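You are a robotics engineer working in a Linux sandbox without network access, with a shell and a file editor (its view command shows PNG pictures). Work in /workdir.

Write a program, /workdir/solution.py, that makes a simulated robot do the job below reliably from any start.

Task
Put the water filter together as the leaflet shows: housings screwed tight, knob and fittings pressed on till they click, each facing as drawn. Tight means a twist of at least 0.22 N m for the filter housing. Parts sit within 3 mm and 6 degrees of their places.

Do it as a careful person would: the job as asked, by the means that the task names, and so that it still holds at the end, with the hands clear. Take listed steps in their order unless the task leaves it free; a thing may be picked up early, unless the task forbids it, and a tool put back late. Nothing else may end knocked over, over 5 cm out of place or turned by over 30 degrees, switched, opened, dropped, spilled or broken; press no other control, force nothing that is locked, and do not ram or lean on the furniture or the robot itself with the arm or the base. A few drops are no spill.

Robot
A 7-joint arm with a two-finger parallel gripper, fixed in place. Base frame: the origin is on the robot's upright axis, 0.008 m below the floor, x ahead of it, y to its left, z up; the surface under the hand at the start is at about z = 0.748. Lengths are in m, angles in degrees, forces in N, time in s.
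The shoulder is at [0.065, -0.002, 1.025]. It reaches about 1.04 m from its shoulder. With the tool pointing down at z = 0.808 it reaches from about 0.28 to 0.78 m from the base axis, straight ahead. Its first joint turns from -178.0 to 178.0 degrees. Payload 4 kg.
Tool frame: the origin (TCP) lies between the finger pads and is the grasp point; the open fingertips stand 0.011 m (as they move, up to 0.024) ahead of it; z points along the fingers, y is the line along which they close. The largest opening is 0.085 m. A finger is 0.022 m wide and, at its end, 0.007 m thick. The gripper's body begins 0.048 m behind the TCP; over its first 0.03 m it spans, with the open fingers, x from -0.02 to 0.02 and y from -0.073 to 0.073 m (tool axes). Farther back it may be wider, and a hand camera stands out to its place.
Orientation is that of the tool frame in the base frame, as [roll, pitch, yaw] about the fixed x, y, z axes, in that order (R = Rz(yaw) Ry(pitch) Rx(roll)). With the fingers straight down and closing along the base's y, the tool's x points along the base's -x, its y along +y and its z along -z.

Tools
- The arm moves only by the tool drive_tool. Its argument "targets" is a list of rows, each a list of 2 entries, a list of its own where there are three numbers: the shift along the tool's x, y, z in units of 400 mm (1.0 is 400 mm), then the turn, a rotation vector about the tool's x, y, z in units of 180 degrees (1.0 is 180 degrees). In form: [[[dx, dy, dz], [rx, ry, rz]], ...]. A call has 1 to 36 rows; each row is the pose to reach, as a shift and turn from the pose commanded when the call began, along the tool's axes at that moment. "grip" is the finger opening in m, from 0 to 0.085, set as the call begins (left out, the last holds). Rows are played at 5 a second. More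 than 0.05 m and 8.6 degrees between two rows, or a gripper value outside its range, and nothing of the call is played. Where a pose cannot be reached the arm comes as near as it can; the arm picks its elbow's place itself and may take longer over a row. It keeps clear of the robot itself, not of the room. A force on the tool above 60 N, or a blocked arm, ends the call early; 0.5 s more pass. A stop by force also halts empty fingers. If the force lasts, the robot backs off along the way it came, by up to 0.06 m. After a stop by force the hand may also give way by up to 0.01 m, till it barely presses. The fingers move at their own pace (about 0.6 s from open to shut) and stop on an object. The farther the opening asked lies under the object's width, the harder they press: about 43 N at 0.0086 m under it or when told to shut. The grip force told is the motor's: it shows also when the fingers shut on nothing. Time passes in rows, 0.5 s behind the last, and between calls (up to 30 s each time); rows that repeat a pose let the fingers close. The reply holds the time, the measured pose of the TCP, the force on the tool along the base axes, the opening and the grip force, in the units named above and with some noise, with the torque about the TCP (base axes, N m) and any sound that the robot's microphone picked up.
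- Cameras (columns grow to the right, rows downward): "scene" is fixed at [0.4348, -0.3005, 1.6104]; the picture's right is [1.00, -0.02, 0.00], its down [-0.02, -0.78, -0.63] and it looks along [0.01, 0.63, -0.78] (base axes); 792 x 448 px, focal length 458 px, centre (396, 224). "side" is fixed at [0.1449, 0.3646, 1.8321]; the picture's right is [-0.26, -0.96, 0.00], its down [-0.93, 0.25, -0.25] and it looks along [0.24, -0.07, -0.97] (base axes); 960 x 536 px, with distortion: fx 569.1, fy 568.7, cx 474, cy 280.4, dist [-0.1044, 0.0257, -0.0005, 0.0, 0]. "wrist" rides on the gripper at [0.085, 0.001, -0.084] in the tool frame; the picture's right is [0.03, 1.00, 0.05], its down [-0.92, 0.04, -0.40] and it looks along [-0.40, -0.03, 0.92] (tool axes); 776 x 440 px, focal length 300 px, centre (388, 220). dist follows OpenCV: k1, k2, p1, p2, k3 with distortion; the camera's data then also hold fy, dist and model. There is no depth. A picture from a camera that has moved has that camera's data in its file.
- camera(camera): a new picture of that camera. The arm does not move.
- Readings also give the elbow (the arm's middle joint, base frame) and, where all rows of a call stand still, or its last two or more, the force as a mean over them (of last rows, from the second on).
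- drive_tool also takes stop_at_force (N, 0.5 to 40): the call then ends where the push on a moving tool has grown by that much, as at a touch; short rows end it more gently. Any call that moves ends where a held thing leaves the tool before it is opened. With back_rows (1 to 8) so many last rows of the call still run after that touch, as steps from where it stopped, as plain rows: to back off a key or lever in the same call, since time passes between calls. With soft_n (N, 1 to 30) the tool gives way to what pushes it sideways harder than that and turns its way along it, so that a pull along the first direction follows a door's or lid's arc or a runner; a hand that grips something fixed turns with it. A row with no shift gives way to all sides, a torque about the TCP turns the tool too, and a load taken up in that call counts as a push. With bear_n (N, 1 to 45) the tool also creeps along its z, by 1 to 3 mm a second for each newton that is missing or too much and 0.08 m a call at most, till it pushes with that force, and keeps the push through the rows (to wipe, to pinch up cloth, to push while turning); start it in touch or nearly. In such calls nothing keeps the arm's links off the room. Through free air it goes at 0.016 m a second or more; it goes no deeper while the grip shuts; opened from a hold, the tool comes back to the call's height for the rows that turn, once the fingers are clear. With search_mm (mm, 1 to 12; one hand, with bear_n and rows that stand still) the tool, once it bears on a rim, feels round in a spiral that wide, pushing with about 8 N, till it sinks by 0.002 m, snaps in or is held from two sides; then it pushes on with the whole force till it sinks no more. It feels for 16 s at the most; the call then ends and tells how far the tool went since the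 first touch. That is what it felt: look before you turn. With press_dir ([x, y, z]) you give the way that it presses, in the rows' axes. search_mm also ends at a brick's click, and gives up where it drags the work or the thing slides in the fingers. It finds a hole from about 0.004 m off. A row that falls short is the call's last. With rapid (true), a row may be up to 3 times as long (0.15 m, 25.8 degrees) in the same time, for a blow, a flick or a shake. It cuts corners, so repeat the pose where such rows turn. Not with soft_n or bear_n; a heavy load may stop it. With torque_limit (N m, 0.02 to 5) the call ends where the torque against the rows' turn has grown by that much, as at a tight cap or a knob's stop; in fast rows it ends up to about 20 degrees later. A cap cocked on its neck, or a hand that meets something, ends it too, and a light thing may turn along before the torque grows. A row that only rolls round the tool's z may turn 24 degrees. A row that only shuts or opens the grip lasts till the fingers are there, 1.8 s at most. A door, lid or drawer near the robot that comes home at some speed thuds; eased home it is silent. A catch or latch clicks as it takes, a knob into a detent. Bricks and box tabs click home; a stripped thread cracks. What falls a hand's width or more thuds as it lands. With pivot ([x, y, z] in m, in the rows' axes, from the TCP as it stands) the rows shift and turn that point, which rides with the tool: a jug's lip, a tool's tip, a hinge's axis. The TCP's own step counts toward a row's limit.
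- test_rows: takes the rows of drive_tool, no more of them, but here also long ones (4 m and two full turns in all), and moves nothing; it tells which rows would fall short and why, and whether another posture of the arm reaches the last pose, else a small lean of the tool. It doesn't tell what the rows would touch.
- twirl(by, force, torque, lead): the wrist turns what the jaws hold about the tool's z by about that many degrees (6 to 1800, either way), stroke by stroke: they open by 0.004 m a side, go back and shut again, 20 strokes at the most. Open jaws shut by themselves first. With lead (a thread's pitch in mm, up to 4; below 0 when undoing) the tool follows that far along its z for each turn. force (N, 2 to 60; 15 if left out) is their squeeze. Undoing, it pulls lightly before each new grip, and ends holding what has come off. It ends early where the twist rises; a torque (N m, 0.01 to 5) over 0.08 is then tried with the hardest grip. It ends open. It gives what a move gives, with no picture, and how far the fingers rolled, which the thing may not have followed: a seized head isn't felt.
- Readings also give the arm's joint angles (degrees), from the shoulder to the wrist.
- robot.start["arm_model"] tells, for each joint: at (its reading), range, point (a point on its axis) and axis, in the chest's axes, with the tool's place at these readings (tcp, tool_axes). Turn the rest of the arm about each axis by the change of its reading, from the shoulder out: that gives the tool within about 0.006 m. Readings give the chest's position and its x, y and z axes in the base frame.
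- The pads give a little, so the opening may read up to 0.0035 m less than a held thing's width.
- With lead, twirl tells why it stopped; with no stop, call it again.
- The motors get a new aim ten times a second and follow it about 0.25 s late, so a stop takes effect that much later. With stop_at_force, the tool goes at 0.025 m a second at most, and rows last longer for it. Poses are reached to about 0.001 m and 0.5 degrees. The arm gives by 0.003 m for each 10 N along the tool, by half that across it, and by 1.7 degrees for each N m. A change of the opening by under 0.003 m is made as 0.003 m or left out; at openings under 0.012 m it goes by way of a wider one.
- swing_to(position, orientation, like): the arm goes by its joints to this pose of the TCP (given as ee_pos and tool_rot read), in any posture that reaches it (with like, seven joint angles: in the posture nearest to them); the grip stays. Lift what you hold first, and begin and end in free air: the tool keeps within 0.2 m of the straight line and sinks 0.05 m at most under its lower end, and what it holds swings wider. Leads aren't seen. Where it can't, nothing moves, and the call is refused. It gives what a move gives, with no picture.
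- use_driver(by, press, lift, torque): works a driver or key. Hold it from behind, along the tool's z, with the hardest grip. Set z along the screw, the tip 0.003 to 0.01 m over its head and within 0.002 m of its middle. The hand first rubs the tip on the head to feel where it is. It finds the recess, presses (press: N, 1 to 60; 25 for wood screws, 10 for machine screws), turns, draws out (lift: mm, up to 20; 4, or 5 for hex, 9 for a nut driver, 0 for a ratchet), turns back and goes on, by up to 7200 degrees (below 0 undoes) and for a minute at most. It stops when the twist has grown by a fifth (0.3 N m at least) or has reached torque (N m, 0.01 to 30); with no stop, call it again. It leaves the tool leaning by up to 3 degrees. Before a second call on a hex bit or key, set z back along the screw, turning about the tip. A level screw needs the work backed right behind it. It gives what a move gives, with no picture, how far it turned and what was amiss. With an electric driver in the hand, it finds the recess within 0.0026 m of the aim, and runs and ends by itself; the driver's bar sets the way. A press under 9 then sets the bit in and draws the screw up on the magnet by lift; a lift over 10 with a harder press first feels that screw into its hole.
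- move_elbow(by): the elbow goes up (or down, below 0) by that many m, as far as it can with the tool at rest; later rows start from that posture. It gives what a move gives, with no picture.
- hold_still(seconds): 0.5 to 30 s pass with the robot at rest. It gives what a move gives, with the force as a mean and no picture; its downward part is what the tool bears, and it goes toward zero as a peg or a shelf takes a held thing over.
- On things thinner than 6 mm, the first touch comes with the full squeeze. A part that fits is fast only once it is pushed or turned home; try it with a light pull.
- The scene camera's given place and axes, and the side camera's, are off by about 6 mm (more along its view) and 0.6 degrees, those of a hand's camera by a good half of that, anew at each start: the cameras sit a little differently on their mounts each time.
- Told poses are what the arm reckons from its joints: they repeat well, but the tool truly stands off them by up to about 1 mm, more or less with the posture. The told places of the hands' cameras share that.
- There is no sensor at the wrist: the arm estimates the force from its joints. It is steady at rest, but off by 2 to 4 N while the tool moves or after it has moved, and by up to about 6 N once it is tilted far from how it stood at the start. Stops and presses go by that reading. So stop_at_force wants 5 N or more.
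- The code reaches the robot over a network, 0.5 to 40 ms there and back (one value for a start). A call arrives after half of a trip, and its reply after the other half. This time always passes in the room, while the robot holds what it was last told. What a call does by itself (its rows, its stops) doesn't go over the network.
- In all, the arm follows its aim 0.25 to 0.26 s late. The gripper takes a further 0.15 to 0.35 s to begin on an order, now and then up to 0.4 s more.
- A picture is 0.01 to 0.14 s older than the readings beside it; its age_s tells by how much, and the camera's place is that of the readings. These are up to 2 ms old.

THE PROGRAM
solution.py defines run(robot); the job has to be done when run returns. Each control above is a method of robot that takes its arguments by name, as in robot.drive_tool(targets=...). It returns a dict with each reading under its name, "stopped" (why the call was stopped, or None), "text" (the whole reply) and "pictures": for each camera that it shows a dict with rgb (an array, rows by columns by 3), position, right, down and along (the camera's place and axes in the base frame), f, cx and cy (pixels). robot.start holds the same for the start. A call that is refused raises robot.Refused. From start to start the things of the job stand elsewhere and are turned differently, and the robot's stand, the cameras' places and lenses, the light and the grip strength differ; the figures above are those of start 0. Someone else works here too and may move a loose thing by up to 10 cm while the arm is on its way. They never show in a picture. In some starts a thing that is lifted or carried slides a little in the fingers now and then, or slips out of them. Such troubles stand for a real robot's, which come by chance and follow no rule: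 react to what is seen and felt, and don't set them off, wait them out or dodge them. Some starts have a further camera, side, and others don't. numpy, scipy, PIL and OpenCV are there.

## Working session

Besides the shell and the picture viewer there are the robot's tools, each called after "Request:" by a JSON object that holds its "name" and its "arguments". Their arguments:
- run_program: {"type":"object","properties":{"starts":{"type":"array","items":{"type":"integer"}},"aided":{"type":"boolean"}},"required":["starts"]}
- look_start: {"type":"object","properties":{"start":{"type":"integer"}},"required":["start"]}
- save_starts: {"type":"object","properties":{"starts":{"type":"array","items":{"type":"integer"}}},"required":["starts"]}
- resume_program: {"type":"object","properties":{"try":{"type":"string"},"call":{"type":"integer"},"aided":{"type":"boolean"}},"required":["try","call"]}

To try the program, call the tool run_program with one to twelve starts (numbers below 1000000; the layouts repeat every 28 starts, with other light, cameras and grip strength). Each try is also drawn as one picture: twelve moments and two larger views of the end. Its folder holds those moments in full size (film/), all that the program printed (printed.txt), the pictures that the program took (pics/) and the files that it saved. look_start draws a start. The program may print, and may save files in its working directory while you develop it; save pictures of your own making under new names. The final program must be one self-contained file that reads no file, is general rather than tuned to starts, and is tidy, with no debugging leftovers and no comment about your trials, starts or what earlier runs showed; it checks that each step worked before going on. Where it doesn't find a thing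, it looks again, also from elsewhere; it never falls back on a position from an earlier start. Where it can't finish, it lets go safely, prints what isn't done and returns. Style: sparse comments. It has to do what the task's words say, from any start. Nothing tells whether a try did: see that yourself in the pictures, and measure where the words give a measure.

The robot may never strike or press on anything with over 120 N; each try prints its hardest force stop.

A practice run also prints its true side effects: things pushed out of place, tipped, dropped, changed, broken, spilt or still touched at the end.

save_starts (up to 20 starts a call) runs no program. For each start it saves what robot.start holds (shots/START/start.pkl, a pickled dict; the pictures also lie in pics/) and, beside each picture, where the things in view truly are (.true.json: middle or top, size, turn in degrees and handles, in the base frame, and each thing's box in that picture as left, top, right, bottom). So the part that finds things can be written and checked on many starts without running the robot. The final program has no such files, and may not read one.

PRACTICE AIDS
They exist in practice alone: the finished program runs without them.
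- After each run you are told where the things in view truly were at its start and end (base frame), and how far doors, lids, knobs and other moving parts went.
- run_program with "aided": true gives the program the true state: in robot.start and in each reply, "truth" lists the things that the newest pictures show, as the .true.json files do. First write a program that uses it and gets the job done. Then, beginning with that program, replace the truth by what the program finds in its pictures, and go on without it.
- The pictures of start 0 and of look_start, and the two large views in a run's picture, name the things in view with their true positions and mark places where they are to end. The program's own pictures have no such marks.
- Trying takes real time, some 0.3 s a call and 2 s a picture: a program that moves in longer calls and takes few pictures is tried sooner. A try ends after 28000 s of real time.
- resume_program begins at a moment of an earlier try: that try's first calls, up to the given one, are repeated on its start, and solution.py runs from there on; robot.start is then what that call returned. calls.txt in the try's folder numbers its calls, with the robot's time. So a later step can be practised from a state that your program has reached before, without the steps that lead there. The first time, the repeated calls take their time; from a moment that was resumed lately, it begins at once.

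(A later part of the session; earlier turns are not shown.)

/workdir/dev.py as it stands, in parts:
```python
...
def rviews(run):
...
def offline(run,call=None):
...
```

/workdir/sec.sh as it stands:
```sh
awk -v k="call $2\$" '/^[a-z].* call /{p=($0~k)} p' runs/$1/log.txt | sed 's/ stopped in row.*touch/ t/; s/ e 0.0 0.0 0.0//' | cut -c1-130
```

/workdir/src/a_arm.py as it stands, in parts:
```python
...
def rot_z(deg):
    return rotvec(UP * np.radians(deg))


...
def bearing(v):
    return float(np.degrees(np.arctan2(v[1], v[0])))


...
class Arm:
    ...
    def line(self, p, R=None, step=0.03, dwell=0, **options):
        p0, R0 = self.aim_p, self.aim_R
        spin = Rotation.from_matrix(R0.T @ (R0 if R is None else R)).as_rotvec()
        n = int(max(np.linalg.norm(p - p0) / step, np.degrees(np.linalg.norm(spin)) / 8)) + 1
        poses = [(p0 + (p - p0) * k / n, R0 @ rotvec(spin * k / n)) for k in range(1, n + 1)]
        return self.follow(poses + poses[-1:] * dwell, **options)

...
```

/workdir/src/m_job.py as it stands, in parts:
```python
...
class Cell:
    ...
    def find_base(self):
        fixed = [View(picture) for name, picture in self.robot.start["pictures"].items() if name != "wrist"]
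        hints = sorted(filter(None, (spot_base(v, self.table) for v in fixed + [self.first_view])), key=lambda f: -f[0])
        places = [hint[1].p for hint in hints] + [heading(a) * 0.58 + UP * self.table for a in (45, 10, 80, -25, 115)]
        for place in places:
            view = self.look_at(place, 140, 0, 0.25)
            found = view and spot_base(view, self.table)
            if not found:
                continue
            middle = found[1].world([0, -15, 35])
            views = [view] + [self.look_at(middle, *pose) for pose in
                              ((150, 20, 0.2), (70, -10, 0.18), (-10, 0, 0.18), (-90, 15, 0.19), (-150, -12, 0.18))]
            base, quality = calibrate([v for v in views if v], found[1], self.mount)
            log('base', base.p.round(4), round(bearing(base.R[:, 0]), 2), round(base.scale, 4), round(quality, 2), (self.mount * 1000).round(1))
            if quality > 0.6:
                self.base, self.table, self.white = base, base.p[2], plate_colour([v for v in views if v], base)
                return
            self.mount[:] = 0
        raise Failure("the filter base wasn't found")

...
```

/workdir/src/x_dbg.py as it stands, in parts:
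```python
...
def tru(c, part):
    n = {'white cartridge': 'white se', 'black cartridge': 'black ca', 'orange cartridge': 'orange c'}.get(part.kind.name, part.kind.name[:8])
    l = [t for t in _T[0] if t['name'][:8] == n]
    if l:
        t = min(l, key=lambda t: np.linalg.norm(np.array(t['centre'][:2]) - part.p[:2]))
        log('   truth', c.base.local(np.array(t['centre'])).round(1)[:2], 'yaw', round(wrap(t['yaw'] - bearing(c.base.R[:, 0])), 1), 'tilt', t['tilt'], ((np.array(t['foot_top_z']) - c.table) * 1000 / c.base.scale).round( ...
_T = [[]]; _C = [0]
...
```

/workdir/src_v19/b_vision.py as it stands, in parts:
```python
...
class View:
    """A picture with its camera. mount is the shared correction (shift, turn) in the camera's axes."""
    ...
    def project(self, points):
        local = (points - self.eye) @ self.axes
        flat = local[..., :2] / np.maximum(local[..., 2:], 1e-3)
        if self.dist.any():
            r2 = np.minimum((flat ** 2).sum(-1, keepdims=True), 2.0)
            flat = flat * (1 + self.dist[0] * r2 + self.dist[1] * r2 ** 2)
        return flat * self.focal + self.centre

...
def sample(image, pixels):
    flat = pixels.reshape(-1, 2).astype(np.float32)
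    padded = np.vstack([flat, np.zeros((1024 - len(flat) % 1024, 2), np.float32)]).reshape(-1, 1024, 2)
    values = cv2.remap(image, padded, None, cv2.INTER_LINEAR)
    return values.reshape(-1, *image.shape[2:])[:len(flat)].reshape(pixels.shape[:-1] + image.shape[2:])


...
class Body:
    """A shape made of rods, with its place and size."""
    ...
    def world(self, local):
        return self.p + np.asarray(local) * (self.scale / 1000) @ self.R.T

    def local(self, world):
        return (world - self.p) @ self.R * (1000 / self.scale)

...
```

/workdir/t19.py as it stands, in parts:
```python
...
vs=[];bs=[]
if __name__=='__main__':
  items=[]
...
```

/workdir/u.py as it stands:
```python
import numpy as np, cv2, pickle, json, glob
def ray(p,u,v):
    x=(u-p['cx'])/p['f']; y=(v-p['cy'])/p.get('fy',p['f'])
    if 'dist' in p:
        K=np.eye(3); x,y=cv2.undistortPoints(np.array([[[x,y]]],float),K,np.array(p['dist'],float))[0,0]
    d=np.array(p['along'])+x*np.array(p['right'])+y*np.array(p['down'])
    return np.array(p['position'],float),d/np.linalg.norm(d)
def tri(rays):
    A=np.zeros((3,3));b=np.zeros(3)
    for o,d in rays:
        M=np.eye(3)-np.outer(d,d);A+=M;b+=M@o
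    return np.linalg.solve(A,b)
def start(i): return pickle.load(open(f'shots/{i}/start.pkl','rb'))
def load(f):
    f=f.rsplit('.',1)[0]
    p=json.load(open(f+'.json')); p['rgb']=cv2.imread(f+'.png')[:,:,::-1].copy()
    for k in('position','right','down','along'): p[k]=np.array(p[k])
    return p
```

View /workdir/runs/029_start14/film.png

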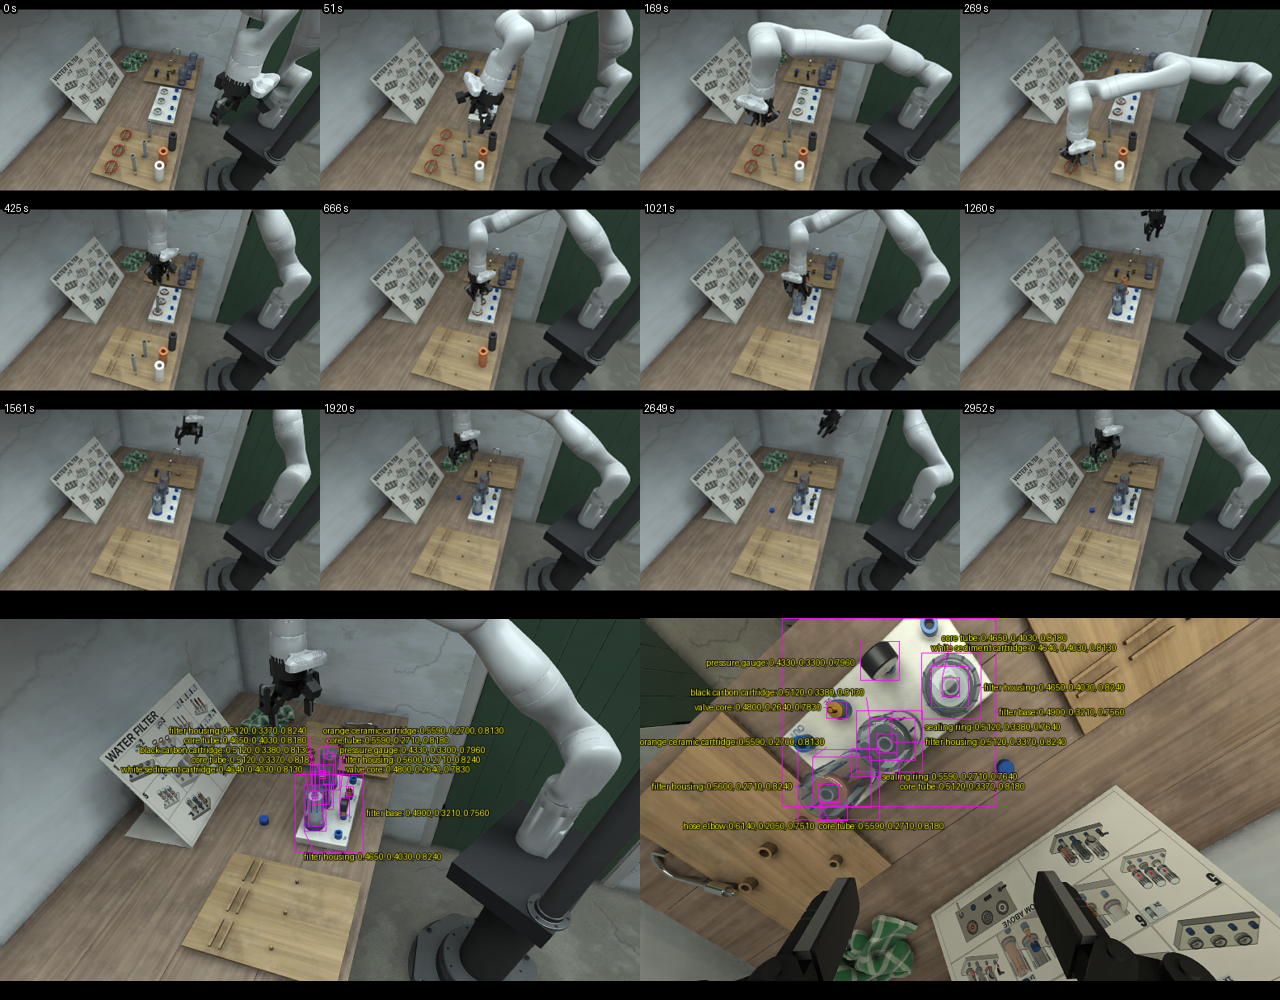

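```bash
cd /workdir && cat > t27.py <<'E'
from dev import *
job=offline('029_start14'); c=job.cell
print('base',c.base.p,bearing(c.base.R[:,0]))
for p in c.loose: print(p.kind.name,c.base.local(p.p).round(0))
print(job.kin.points.round(3), job.kin.tcp)
s=u.start(14)
for k,pic in s['pictures'].items(): print(k,pic['rgb'].shape)
# top-down rectification of the fixed views at table height, in the base's frame
ims=[]
for k in s['pictures']:
    v=View(s['pictures'][k])
    X,Y=np.meshgrid(np.arange(-900,900,4.),np.arange(600,-300,-4.))
    W=c.base.world(np.dstack([X,Y,0*X]))
    im=sample(v.rgb,v.project(W))[:,:,::-1].astype(np.uint8).copy()
    for x in range(-800,801,200): cv2.line(im,((x+900)//4,215),((x+900)//4,225),(0,255,255))
    ims.append(im)
cv2.imwrite('v/z.png',np.hstack(ims))
E
python t27.py
```

```text
base [0.48691048 0.3188507  0.73445399] -54.354984533022225
filter housing [395. -99.  14.]
filter housing [277. -82.  14.]
filter housing [208. -58.  14.]
sealing ring [-254.  142.   21.]
sealing ring [-342.  145.   21.]
sealing ring [-420.  145.   22.]
orange cartridge [-354.  -60.   14.]
black cartridge [-270.  -83.   15.]
white cartridge [-414.  -59.   15.]
knob [292. 125.  15.]
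valve core [299.  10.  14.]
core tube [-406.   46.   14.]
core tube [-338.   21.   15.]
core tube [-235.   31.   15.]
spout [380.  55.  17.]
hose elbow [236. 118.  16.]
pressure gauge [221.  33.  16.]
[[ 0.06   0.     0.896]
 [ 0.065 -0.001  1.025]
 [ 0.078  0.066  1.224]
 [ 0.079  0.133  1.424]
 [ 0.093  0.34   1.399]
 [ 0.104  0.444  1.387]
 [ 0.104  0.444  1.22 ]] [0.1035 0.4443 1.0776]
scene (448, 792, 3)
wrist (440, 776, 3)
side (536, 960, 3)
```

View /workdir/v/z.png

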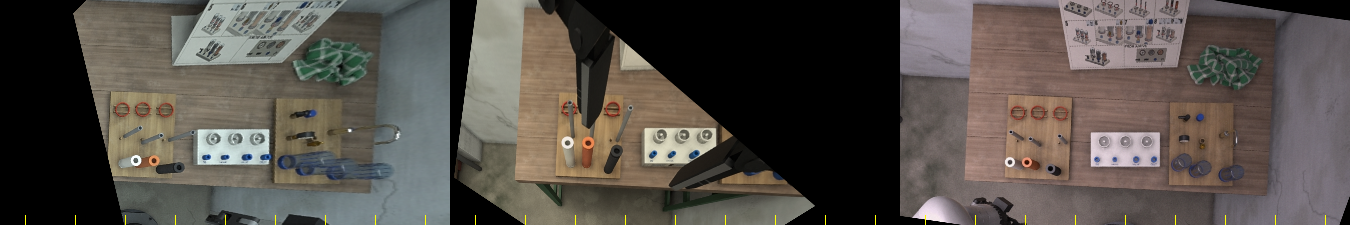

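```bash
cd /workdir && cat u.py; cat > t27.py <<'E'
from dev import *
ims=[]
for n in range(28):
    s=u.start(n); T=[]
    for f in glob.glob(f'shots/{n}/pics/*.true.json')+glob.glob(f'shots/{n}/*.true.json'):
        t=json.load(open(f)); T+=t if isinstance(t,list) else t.get('things',[])
    b=[t for t in T if t['name']=='filter base'][0]
    base=Body([],[*b['centre'][:2],b['foot_top_z'][0]],rot_z(b['yaw']),1.0)
    v=View(s['pictures'].get('side',s['pictures']['scene']))
    X,Y=np.meshgrid(np.arange(-900,900,7.),np.arange(600,-300,-7.))
    im=sample(cv2.blur(v.rgb,(2,2)),v.project(base.world(np.dstack([X,Y,0*X]))))[:,:,::-1].astype(np.uint8).copy()
    for x in (-550,550): cv2.line(im,((x+900)//7,0),((x+900)//7,225),(0,255,255))
    cv2.putText(im,str(n),(2,12),0,0.4,(0,255,255))
    ims.append(im)
ims+=[ims[0]*0]*2
cv2.imwrite('v/z.png',np.vstack([np.hstack(ims[k:k+5]) for k in range(0,30,5)]))
E
python t27.py
```

```text
import numpy as np, cv2, pickle, json, glob
def ray(p,u,v):
    x=(u-p['cx'])/p['f']; y=(v-p['cy'])/p.get('fy',p['f'])
    if 'dist' in p:
        K=np.eye(3); x,y=cv2.undistortPoints(np.array([[[x,y]]],float),K,np.array(p['dist'],float))[0,0]
    d=np.array(p['along'])+x*np.array(p['right'])+y*np.array(p['down'])
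    return np.array(p['position'],float),d/np.linalg.norm(d)
def tri(rays):
    A=np.zeros((3,3));b=np.zeros(3)
    for o,d in rays:
        M=np.eye(3)-np.outer(d,d);A+=M;b+=M@o
    return np.linalg.solve(A,b)
def start(i): return pickle.load(open(f'shots/{i}/start.pkl','rb'))
def load(f):
    f=f.rsplit('.',1)[0]
    p=json.load(open(f+'.json')); p['rgb']=cv2.imread(f+'.png')[:,:,::-1].copy()
    for k in('position','right','down','along'): p[k]=np.array(p[k])
    return p
```

View /workdir/v/z.png

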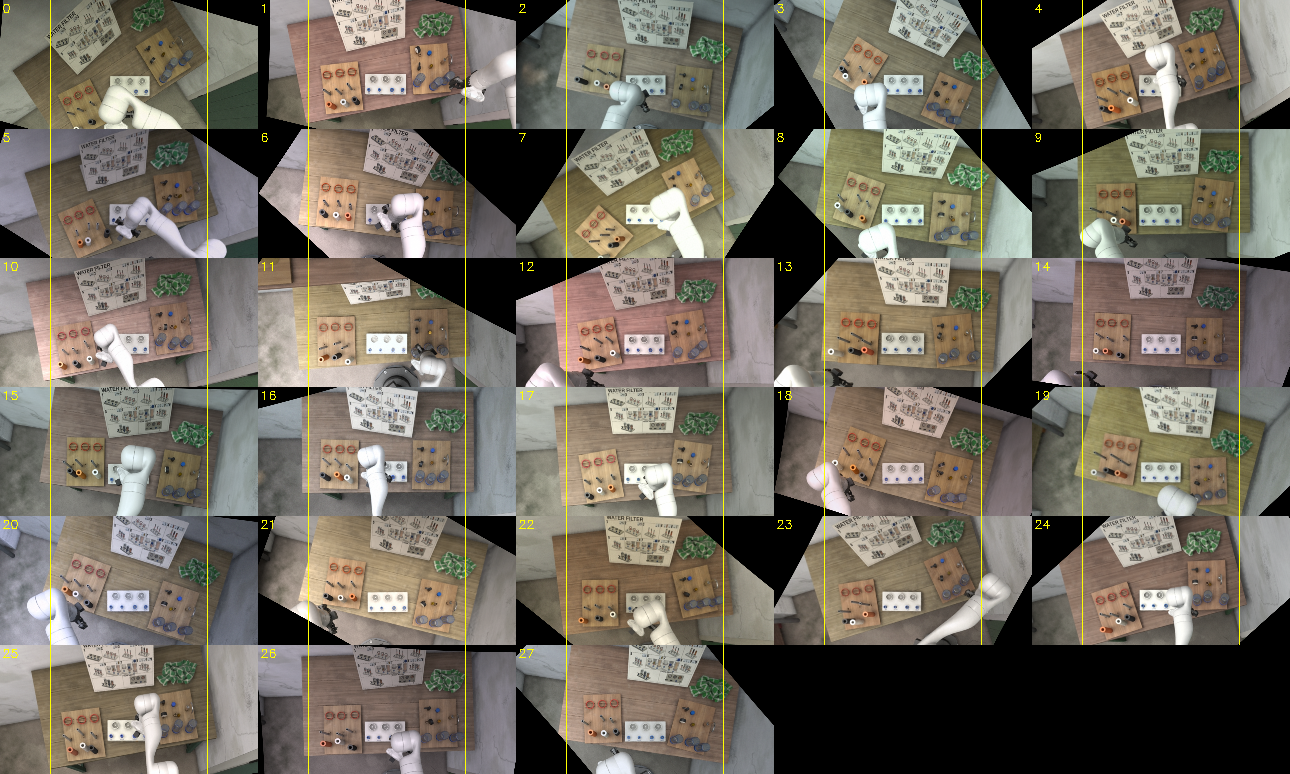

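```bash
cd /workdir && for f in runs/0[12]*/log.txt; do awk -v f=$f '/^[a-z].* call /{s=$0} /^lost|left the tool/{print f, s, substr($0,1,110)}' $f; done | grep -v 029_ | cut -c1-190 | head -30; ls runs | cut -c1-3 | uniq -c | tr '\n' ' '; grep -h "^lost" runs/029*/log.txt | cut -c1-150
```

```text
runs/010_start1/log.txt  40 e 0.0 0.0 0.0 F 0.0 1.6 -1.4 w 38.0 1.7 stopped in row 1: the held thing left the tool; the commanded pose 
runs/015_start0/log.txt sealing ring 133.8 call 82 it didn't come up e 0.0 0.0 0.0 F 0.7 -0.2 -2.5 w 0.0 30.4 stopped in row 4: the held thing left the tool
runs/018_start11/log.txt sealing ring 146.9 call 87 it didn't come up e 0.0 0.0 0.0 F 0.4 0.8 -0.4 w 0.0 29.0 stopped in row 4: the held thing left the tool
runs/018_start11/log.txt sealing ring 146.9 call 87 lost e 0.0 0.0 0.0 F 0.4 0.8 -0.4 w 0.0 29.0 stopped in row 4: the held thing left the tool
runs/019_start102/log.txt filter housing 712.5 call 390 it was held back e 0.0 0.0 0.0 F 0.8 -1.7 1.1 w 0.0 30.6 stopped in row 2: the held thing left the tool
runs/019_start102/log.txt filter housing 712.5 call 390 lost e 0.0 0.0 0.0 F 0.8 -1.7 1.1 w 0.0 30.6 stopped in row 2: the held thing left the tool
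runs/019_start102/log.txt valve core 885.6 call 478 it was held back e 0.0 0.0 0.0 F 1.3 -0.8 1.0 w 0.0 36.8 stopped in row 1: the held thing left the tool
runs/019_start102/log.txt valve core 885.6 call 478 lost e 0.0 0.0 0.0 F 1.3 -0.8 1.0 w 0.0 36.8 stopped in row 1: the held thing left the tool
runs/019_start106/log.txt sealing ring 175.2 call 109 it was held back e 0.0 0.0 0.0 F 1.8 1.8 1.2 w 0.0 33.8 stopped in row 4: the held thing left the tool
runs/019_start106/log.txt sealing ring 175.2 call 109 lost e 0.0 0.0 0.0 F 1.8 1.8 1.2 w 0.0 33.8 stopped in row 4: the held thing left the tool
runs/019_start93/log.txt core tube 256.7 call 164 it was held back e 0.0 0.0 0.0 F -0.8 1.4 0.2 w 0.0 40.3 heard: thud stopped in row 6: the held thing left the
runs/019_start93/log.txt core tube 256.7 call 164 lost e 0.0 0.0 0.0 F -0.8 1.4 0.2 w 0.0 40.3 heard: thud stopped in row 6: the held thing left the tool
runs/021_start106/log.txt sealing ring 176.2 call 110       [121] n1 z769.2 a0.00 grip=0.05  e 0.0 0.0 0.0 F 3.3 2.3 2.6 w 58.1 2.1 stopped in row 1: the held thing
runs/021_start106/log.txt sealing ring 176.2 call 110       [123] n1 z773.3 a0.00 grip=0.046  e 0.0 0.0 0.0 F 1.8 2.4 0.6 w 47.9 0.5 stopped in row 1: the held thin
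runs/023_start93/log.txt core tube 257.8 call 165 it was held back e 0.0 0.0 0.0 F -3.1 0.5 0.4 w 0.0 39.8 heard: thud stopped in row 6: the held thing left the
runs/023_start93/log.txt core tube 257.8 call 165 lost e 0.0 0.0 0.0 F -3.1 0.5 0.4 w 0.0 39.8 heard: thud stopped in row 6: the held thing left the tool
      1 003       1 004       8 006       1 007       1 008       1 009       1 010       1 011       1 012       1 013       1 014       4 015       1 016       4 017       6 018       6 019       1 020       1 021       1 022       1 023       1 024       4 025       1 026       1 027       1 028       4 029 lost e 0.0 0.0 0.0 F 1.0 0.3 -1.7 w 0.0 36.8 stopped in row 3: the held thing left the tool
```

```bash
cd /workdir && for a in "10 1019" "13 1544" "14 893" "15 1104"; do set -- $a; sh sec.sh 029_start$1 $2 | grep -v "clutter\|^ 0\.\|later" | sed -n '7,19p'; done
```

```text
  HEARD heard: thud 1029
  DROP 0.154 1029
  MISHAP dropped 1032
  knob [0.28, 0.2, 0.15, 0.12] 263
     (759,114,773.8 y-8 t93.0)
   direct inf
   plan 10.16 (0, 90, 0) (0, 0, 11) -163 (759,114,773.8 y-172 t93.0) (623,307,761.3 y37 t93.0)
   look 268 0.6,0.2,-0.1/0.1,-0.0,-0.5 0.41
it isn't where it was e 0.2 -0.9 -0.2 F -1.8 -0.7 -2.4 w 42.0 0.0
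  MISHAP it isn't where it was 1057
  knob [0.29, 0.19, 0.16, 0.11] 272
     (759,114,771.6 y-1 t93.3)
   direct inf
  HEARD heard: thud 1554
  DROP 0.11 1554
  MISHAP dropped 1557
  knob [0.26, 0.14, 0.11, 0.09] 406
     (728,173,774.0 y20 t95.5)
   direct inf
   plan 10.01 (0, 90, 0) (0, 0, 11) -88 (728,173,774.0 y-68 t95.5) (525,558,763.2 y-68 t95.5)
   look 411 0.6,-0.2,-0.1/-0.1,-0.0,0.1 0.32
it isn't where it was e -0.1 -0.3 -0.0 F -0.5 -0.5 0.7 w 42.3 0.1
  MISHAP it isn't where it was 1583
  knob [0.25, 0.14, 0.13, 0.1] 415
     (722,162,774.6 y102 t97.0)
   direct inf
  HEARD heard: thud 905
  DROP 0.16 905
  MISHAP dropped 908
  knob [0.29, 0.19, 0.15, 0.13] 205
     (751,153,761.5 y107 t98.8)
   direct inf
   plan 12.79 (0, -102, 0) (0, 0, 11) 41 (751,153,761.5 y149 t98.8) (634,410,749.8 y59 t98.8)
   look 210 -0.5,-1.0,-0.0/-0.0,-0.0,-2.4 0.4
it isn't where it was e 0.3 -0.2 -0.2 F 1.0 -0.9 0.1 w 40.7 0.0
  MISHAP it isn't where it was 934
  knob [0.22, 0.17, 0.14, 0.11] 214
     (762,149,758.1 y-166 t94.4)
   direct inf
  HEARD heard: thud 1114
  DROP 0.073 1114
  MISHAP dropped 1117
  knob [0.24, 0.17, 0.12, 0.1] 257
     (645,407,754.4 y-178 t92.4)
   direct inf
   plan 10.1 (0, 90, 0) (0, 0, 11) -6 (645,407,754.4 y175 t92.4) (418,624,745.2 y-94 t92.4)
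   look 262 1.0,0.1,0.0/-0.3,-0.0,-1.3 0.38
it isn't where it was e -0.0 0.3 0.2 F 1.0 -1.1 -0.1 w 42.3 0.1
  MISHAP it isn't where it was 1144
  knob [0.3, 0.18, 0.11, 0.1] 266
     (643,423,755.9 y13 t94.3)
   direct inf
```

```bash
cd /workdir && cat > t28.py <<'E'
from dev import *
def crop(v,p,r=0.03,size=200):
    c=v.project(np.array(p)/1000.); s=size/(2*r*v.focal[0]/np.linalg.norm(v.eye-np.array(p)/1000))
    M=np.array([[-s,0,size/2+s*c[0]],[0,-s,size/2+s*c[1]]])
    im=cv2.warpAffine((255*(v.rgb[:,:,::-1]/255)**0.8).astype(np.uint8),M,(size,size),flags=cv2.INTER_CUBIC)
    cv2.putText(im,str(v.tag),(3,14),0,0.45,(0,255,255),1); return im
def sheet(rows,r=0.03,size=200):
    out=[]
    for run,p,idx in rows:
        V=rviews(run)[0]; out.append([crop(V[i],p,r,size) for i in idx])
    n=max(map(len,out))
    cv2.imwrite('v/z.png',np.vstack([np.hstack(o+[o[0]*0]*(n-len(o))) for o in out]))
if __name__=='__main__':
    sheet([('029_start10',(759,114,770),(260,261,262,263,268)),('029_start13',(728,173,770),(403,404,405,406,411)),('029_start14',(751,153,760),(202,203,204,205,210)),('029_start15',(645,407,750),(254,255,256,257,262))],size=160)
E
python t28.py
```

```text
(no output)
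```

View /workdir/v/z.png

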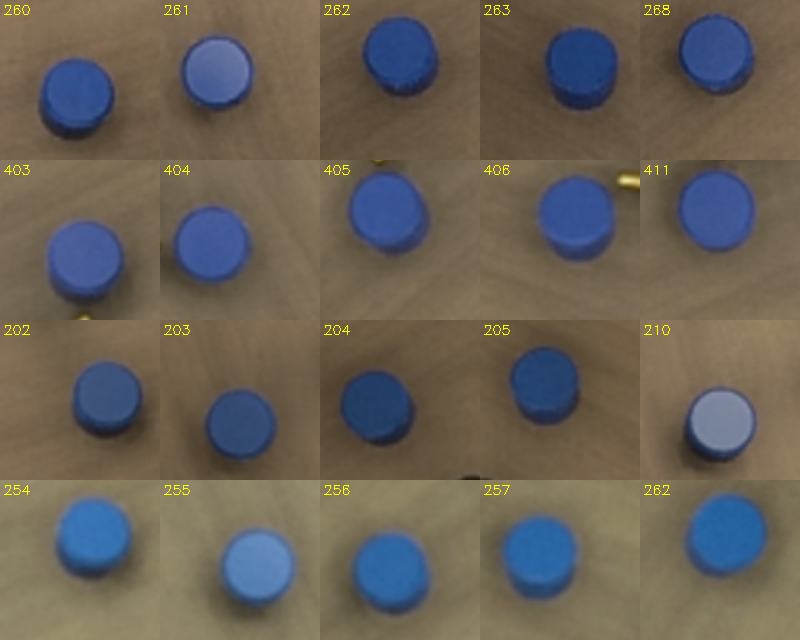

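```bash
cd /workdir && for a in "10 791" "13 1472" "15 1067"; do set -- $a; sh sec.sh 029_start$1 $2 | grep -v "clutter\|^ 0\.\|later\|MISHAP" | sed -n '8,17p' | cut -c1-100; done; for a in "10 1718" "13 1853" "14 1464" "15 1464" "10 1329" "15 1336" "15 1396" ; do set -- $a; echo == $a; sh sec.sh 029_start$1 $2 | grep -v "clutter\|^ 0\.\|later\|MISHAP\|dial" | sed -n '/DROP/,$p' | head -7| cut -c1-100; done
```

```text
  DROP 0.099 802
  valve core [0.14, 0.14, 0.14, 0.07] 188
     (707,41,747.1 y0 t0.6)
   direct 3.63
   plan 3.63 (0, 16, 0) (0, 0, 23) 140 (707,41,747.1 y140 t0.6) 250
   look 189 -1.1,-0.3,-0.0/0.1,-0.1,-0.0 0.34
it isn't where it was e 0.2 0.2 0.1 F -0.5 1.2 -1.4 w 30.4 0.0
  valve core [0.12, 0.13, 0.02, 0.05] 193
     (708,41,747.3 y0 t0.3)
   direct 3.66
  DROP 0.095 1484
  valve core [0.15, 0.09, 0.06, 0.0] 386
     (700,122,776.2 y156 t90.0)
   direct 20.37
   plan 20.37 (0, -56, 0) (0, 0, 23) -179 (700,122,776.2 y-23 t90.0) 210
   look 391 -3.9,3.3,-0.3/0.3,-0.1,-3.2 0.91
   look 392 0.8,2.2,-0.9/-0.0,0.0,-0.8 0.9
   grip e -0.6 -0.0 -0.4 F 0.5 2.1 0.7 w 0.0 35.4
  valve core [0.14, 0.1, 0.04, 0.02] 396
     (716,104,776.5 y148 t90.5)
  DROP 0.09 1077
  valve core [0.18, 0.07, 0.06, 0.01] 247
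     (591,335,772.4 y159 t87.8)
  pressure gauge [0.18, 0.09, 0.05, 0.05] 247
     dial 0.45 4.95
     dial 0.46 0.96
     dial 0.31 2.29
     dial -0.02 0.39
     (518,192,746.1 y109 t0.1)
   direct inf
== 10 1718
  DROP 0.169 1745
  hose elbow [0.52, 0.28, 0.22, 0.19] 401
     (690,78,771.8 y13 t90.3)
   direct inf
  FAILURE the hose elbow can't be gripped where it is 1771
== 13 1853
  DROP 0.076 1865
  hose elbow [0.12, 0.07, 0.09, 0.07] 501
     (540,335,775.0 y35 t92.0)
   direct 14.31
   plan 14.31 (90, 40, 0) (-12.6, 0, 34.3) 0 (540,335,775.0 y35 t92.0) 140
   look 506 0.1,1.0,0.0/0.2,-0.3,1.0 0.26
it isn't where it was e -0.1 -0.4 -0.4 F -1.6 2.7 -3.5 w 61.2 0.2
== 14 1464
  DROP 0.068 1474
  hose elbow [0.26, 0.2, 0.16, 0.18] 367
     (591,198,742.8 y128 t91.8)
   direct inf
  FAILURE the hose elbow can't be gripped where it is 1502
== 15 1464
  DROP 0.093 1474
  hose elbow [0.14, 0.11, 0.11, 0.09] 373
     (409,436,731.0 y62 t0.9)
   direct inf
  FAILURE the hose elbow can't be gripped where it is 1501
== 10 1329
  DROP 0.145 1341
  pressure gauge [0.44, 0.34, 0.33, 0.33] 354
     (756,253,772.6 y-74 t99.8)
   direct inf
  FAILURE the pressure gauge can't be gripped where it is 1368
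== 15 1336
== 15 1396
  DROP 0.112 1406
  spout [0.04, 0.04, 0.04, 0.04] 351
  spout [0.18, 0.18, 0.15, 0.16] 363
     (176,589,731.2 y60 t3.5)
   direct inf
  FAILURE the spout can't be gripped where it is 1464
```

```bash
cd /workdir && python -c "
from t28 import *
sheet([('029_start10',(707,41,765),(185,186,187,188,189)),('029_start13',(700,122,776),(383,384,385,386,392)),('029_start15',(591,335,772),(244,245,246,247)),('029_start10',(690,78,771),(398,399,400,401)),('029_start14',(591,198,745),(364,365,366,367)),('029_start10',(756,253,772),(351,352,353,354))],r=0.075,size=190)"
```

```text
(no output)
```

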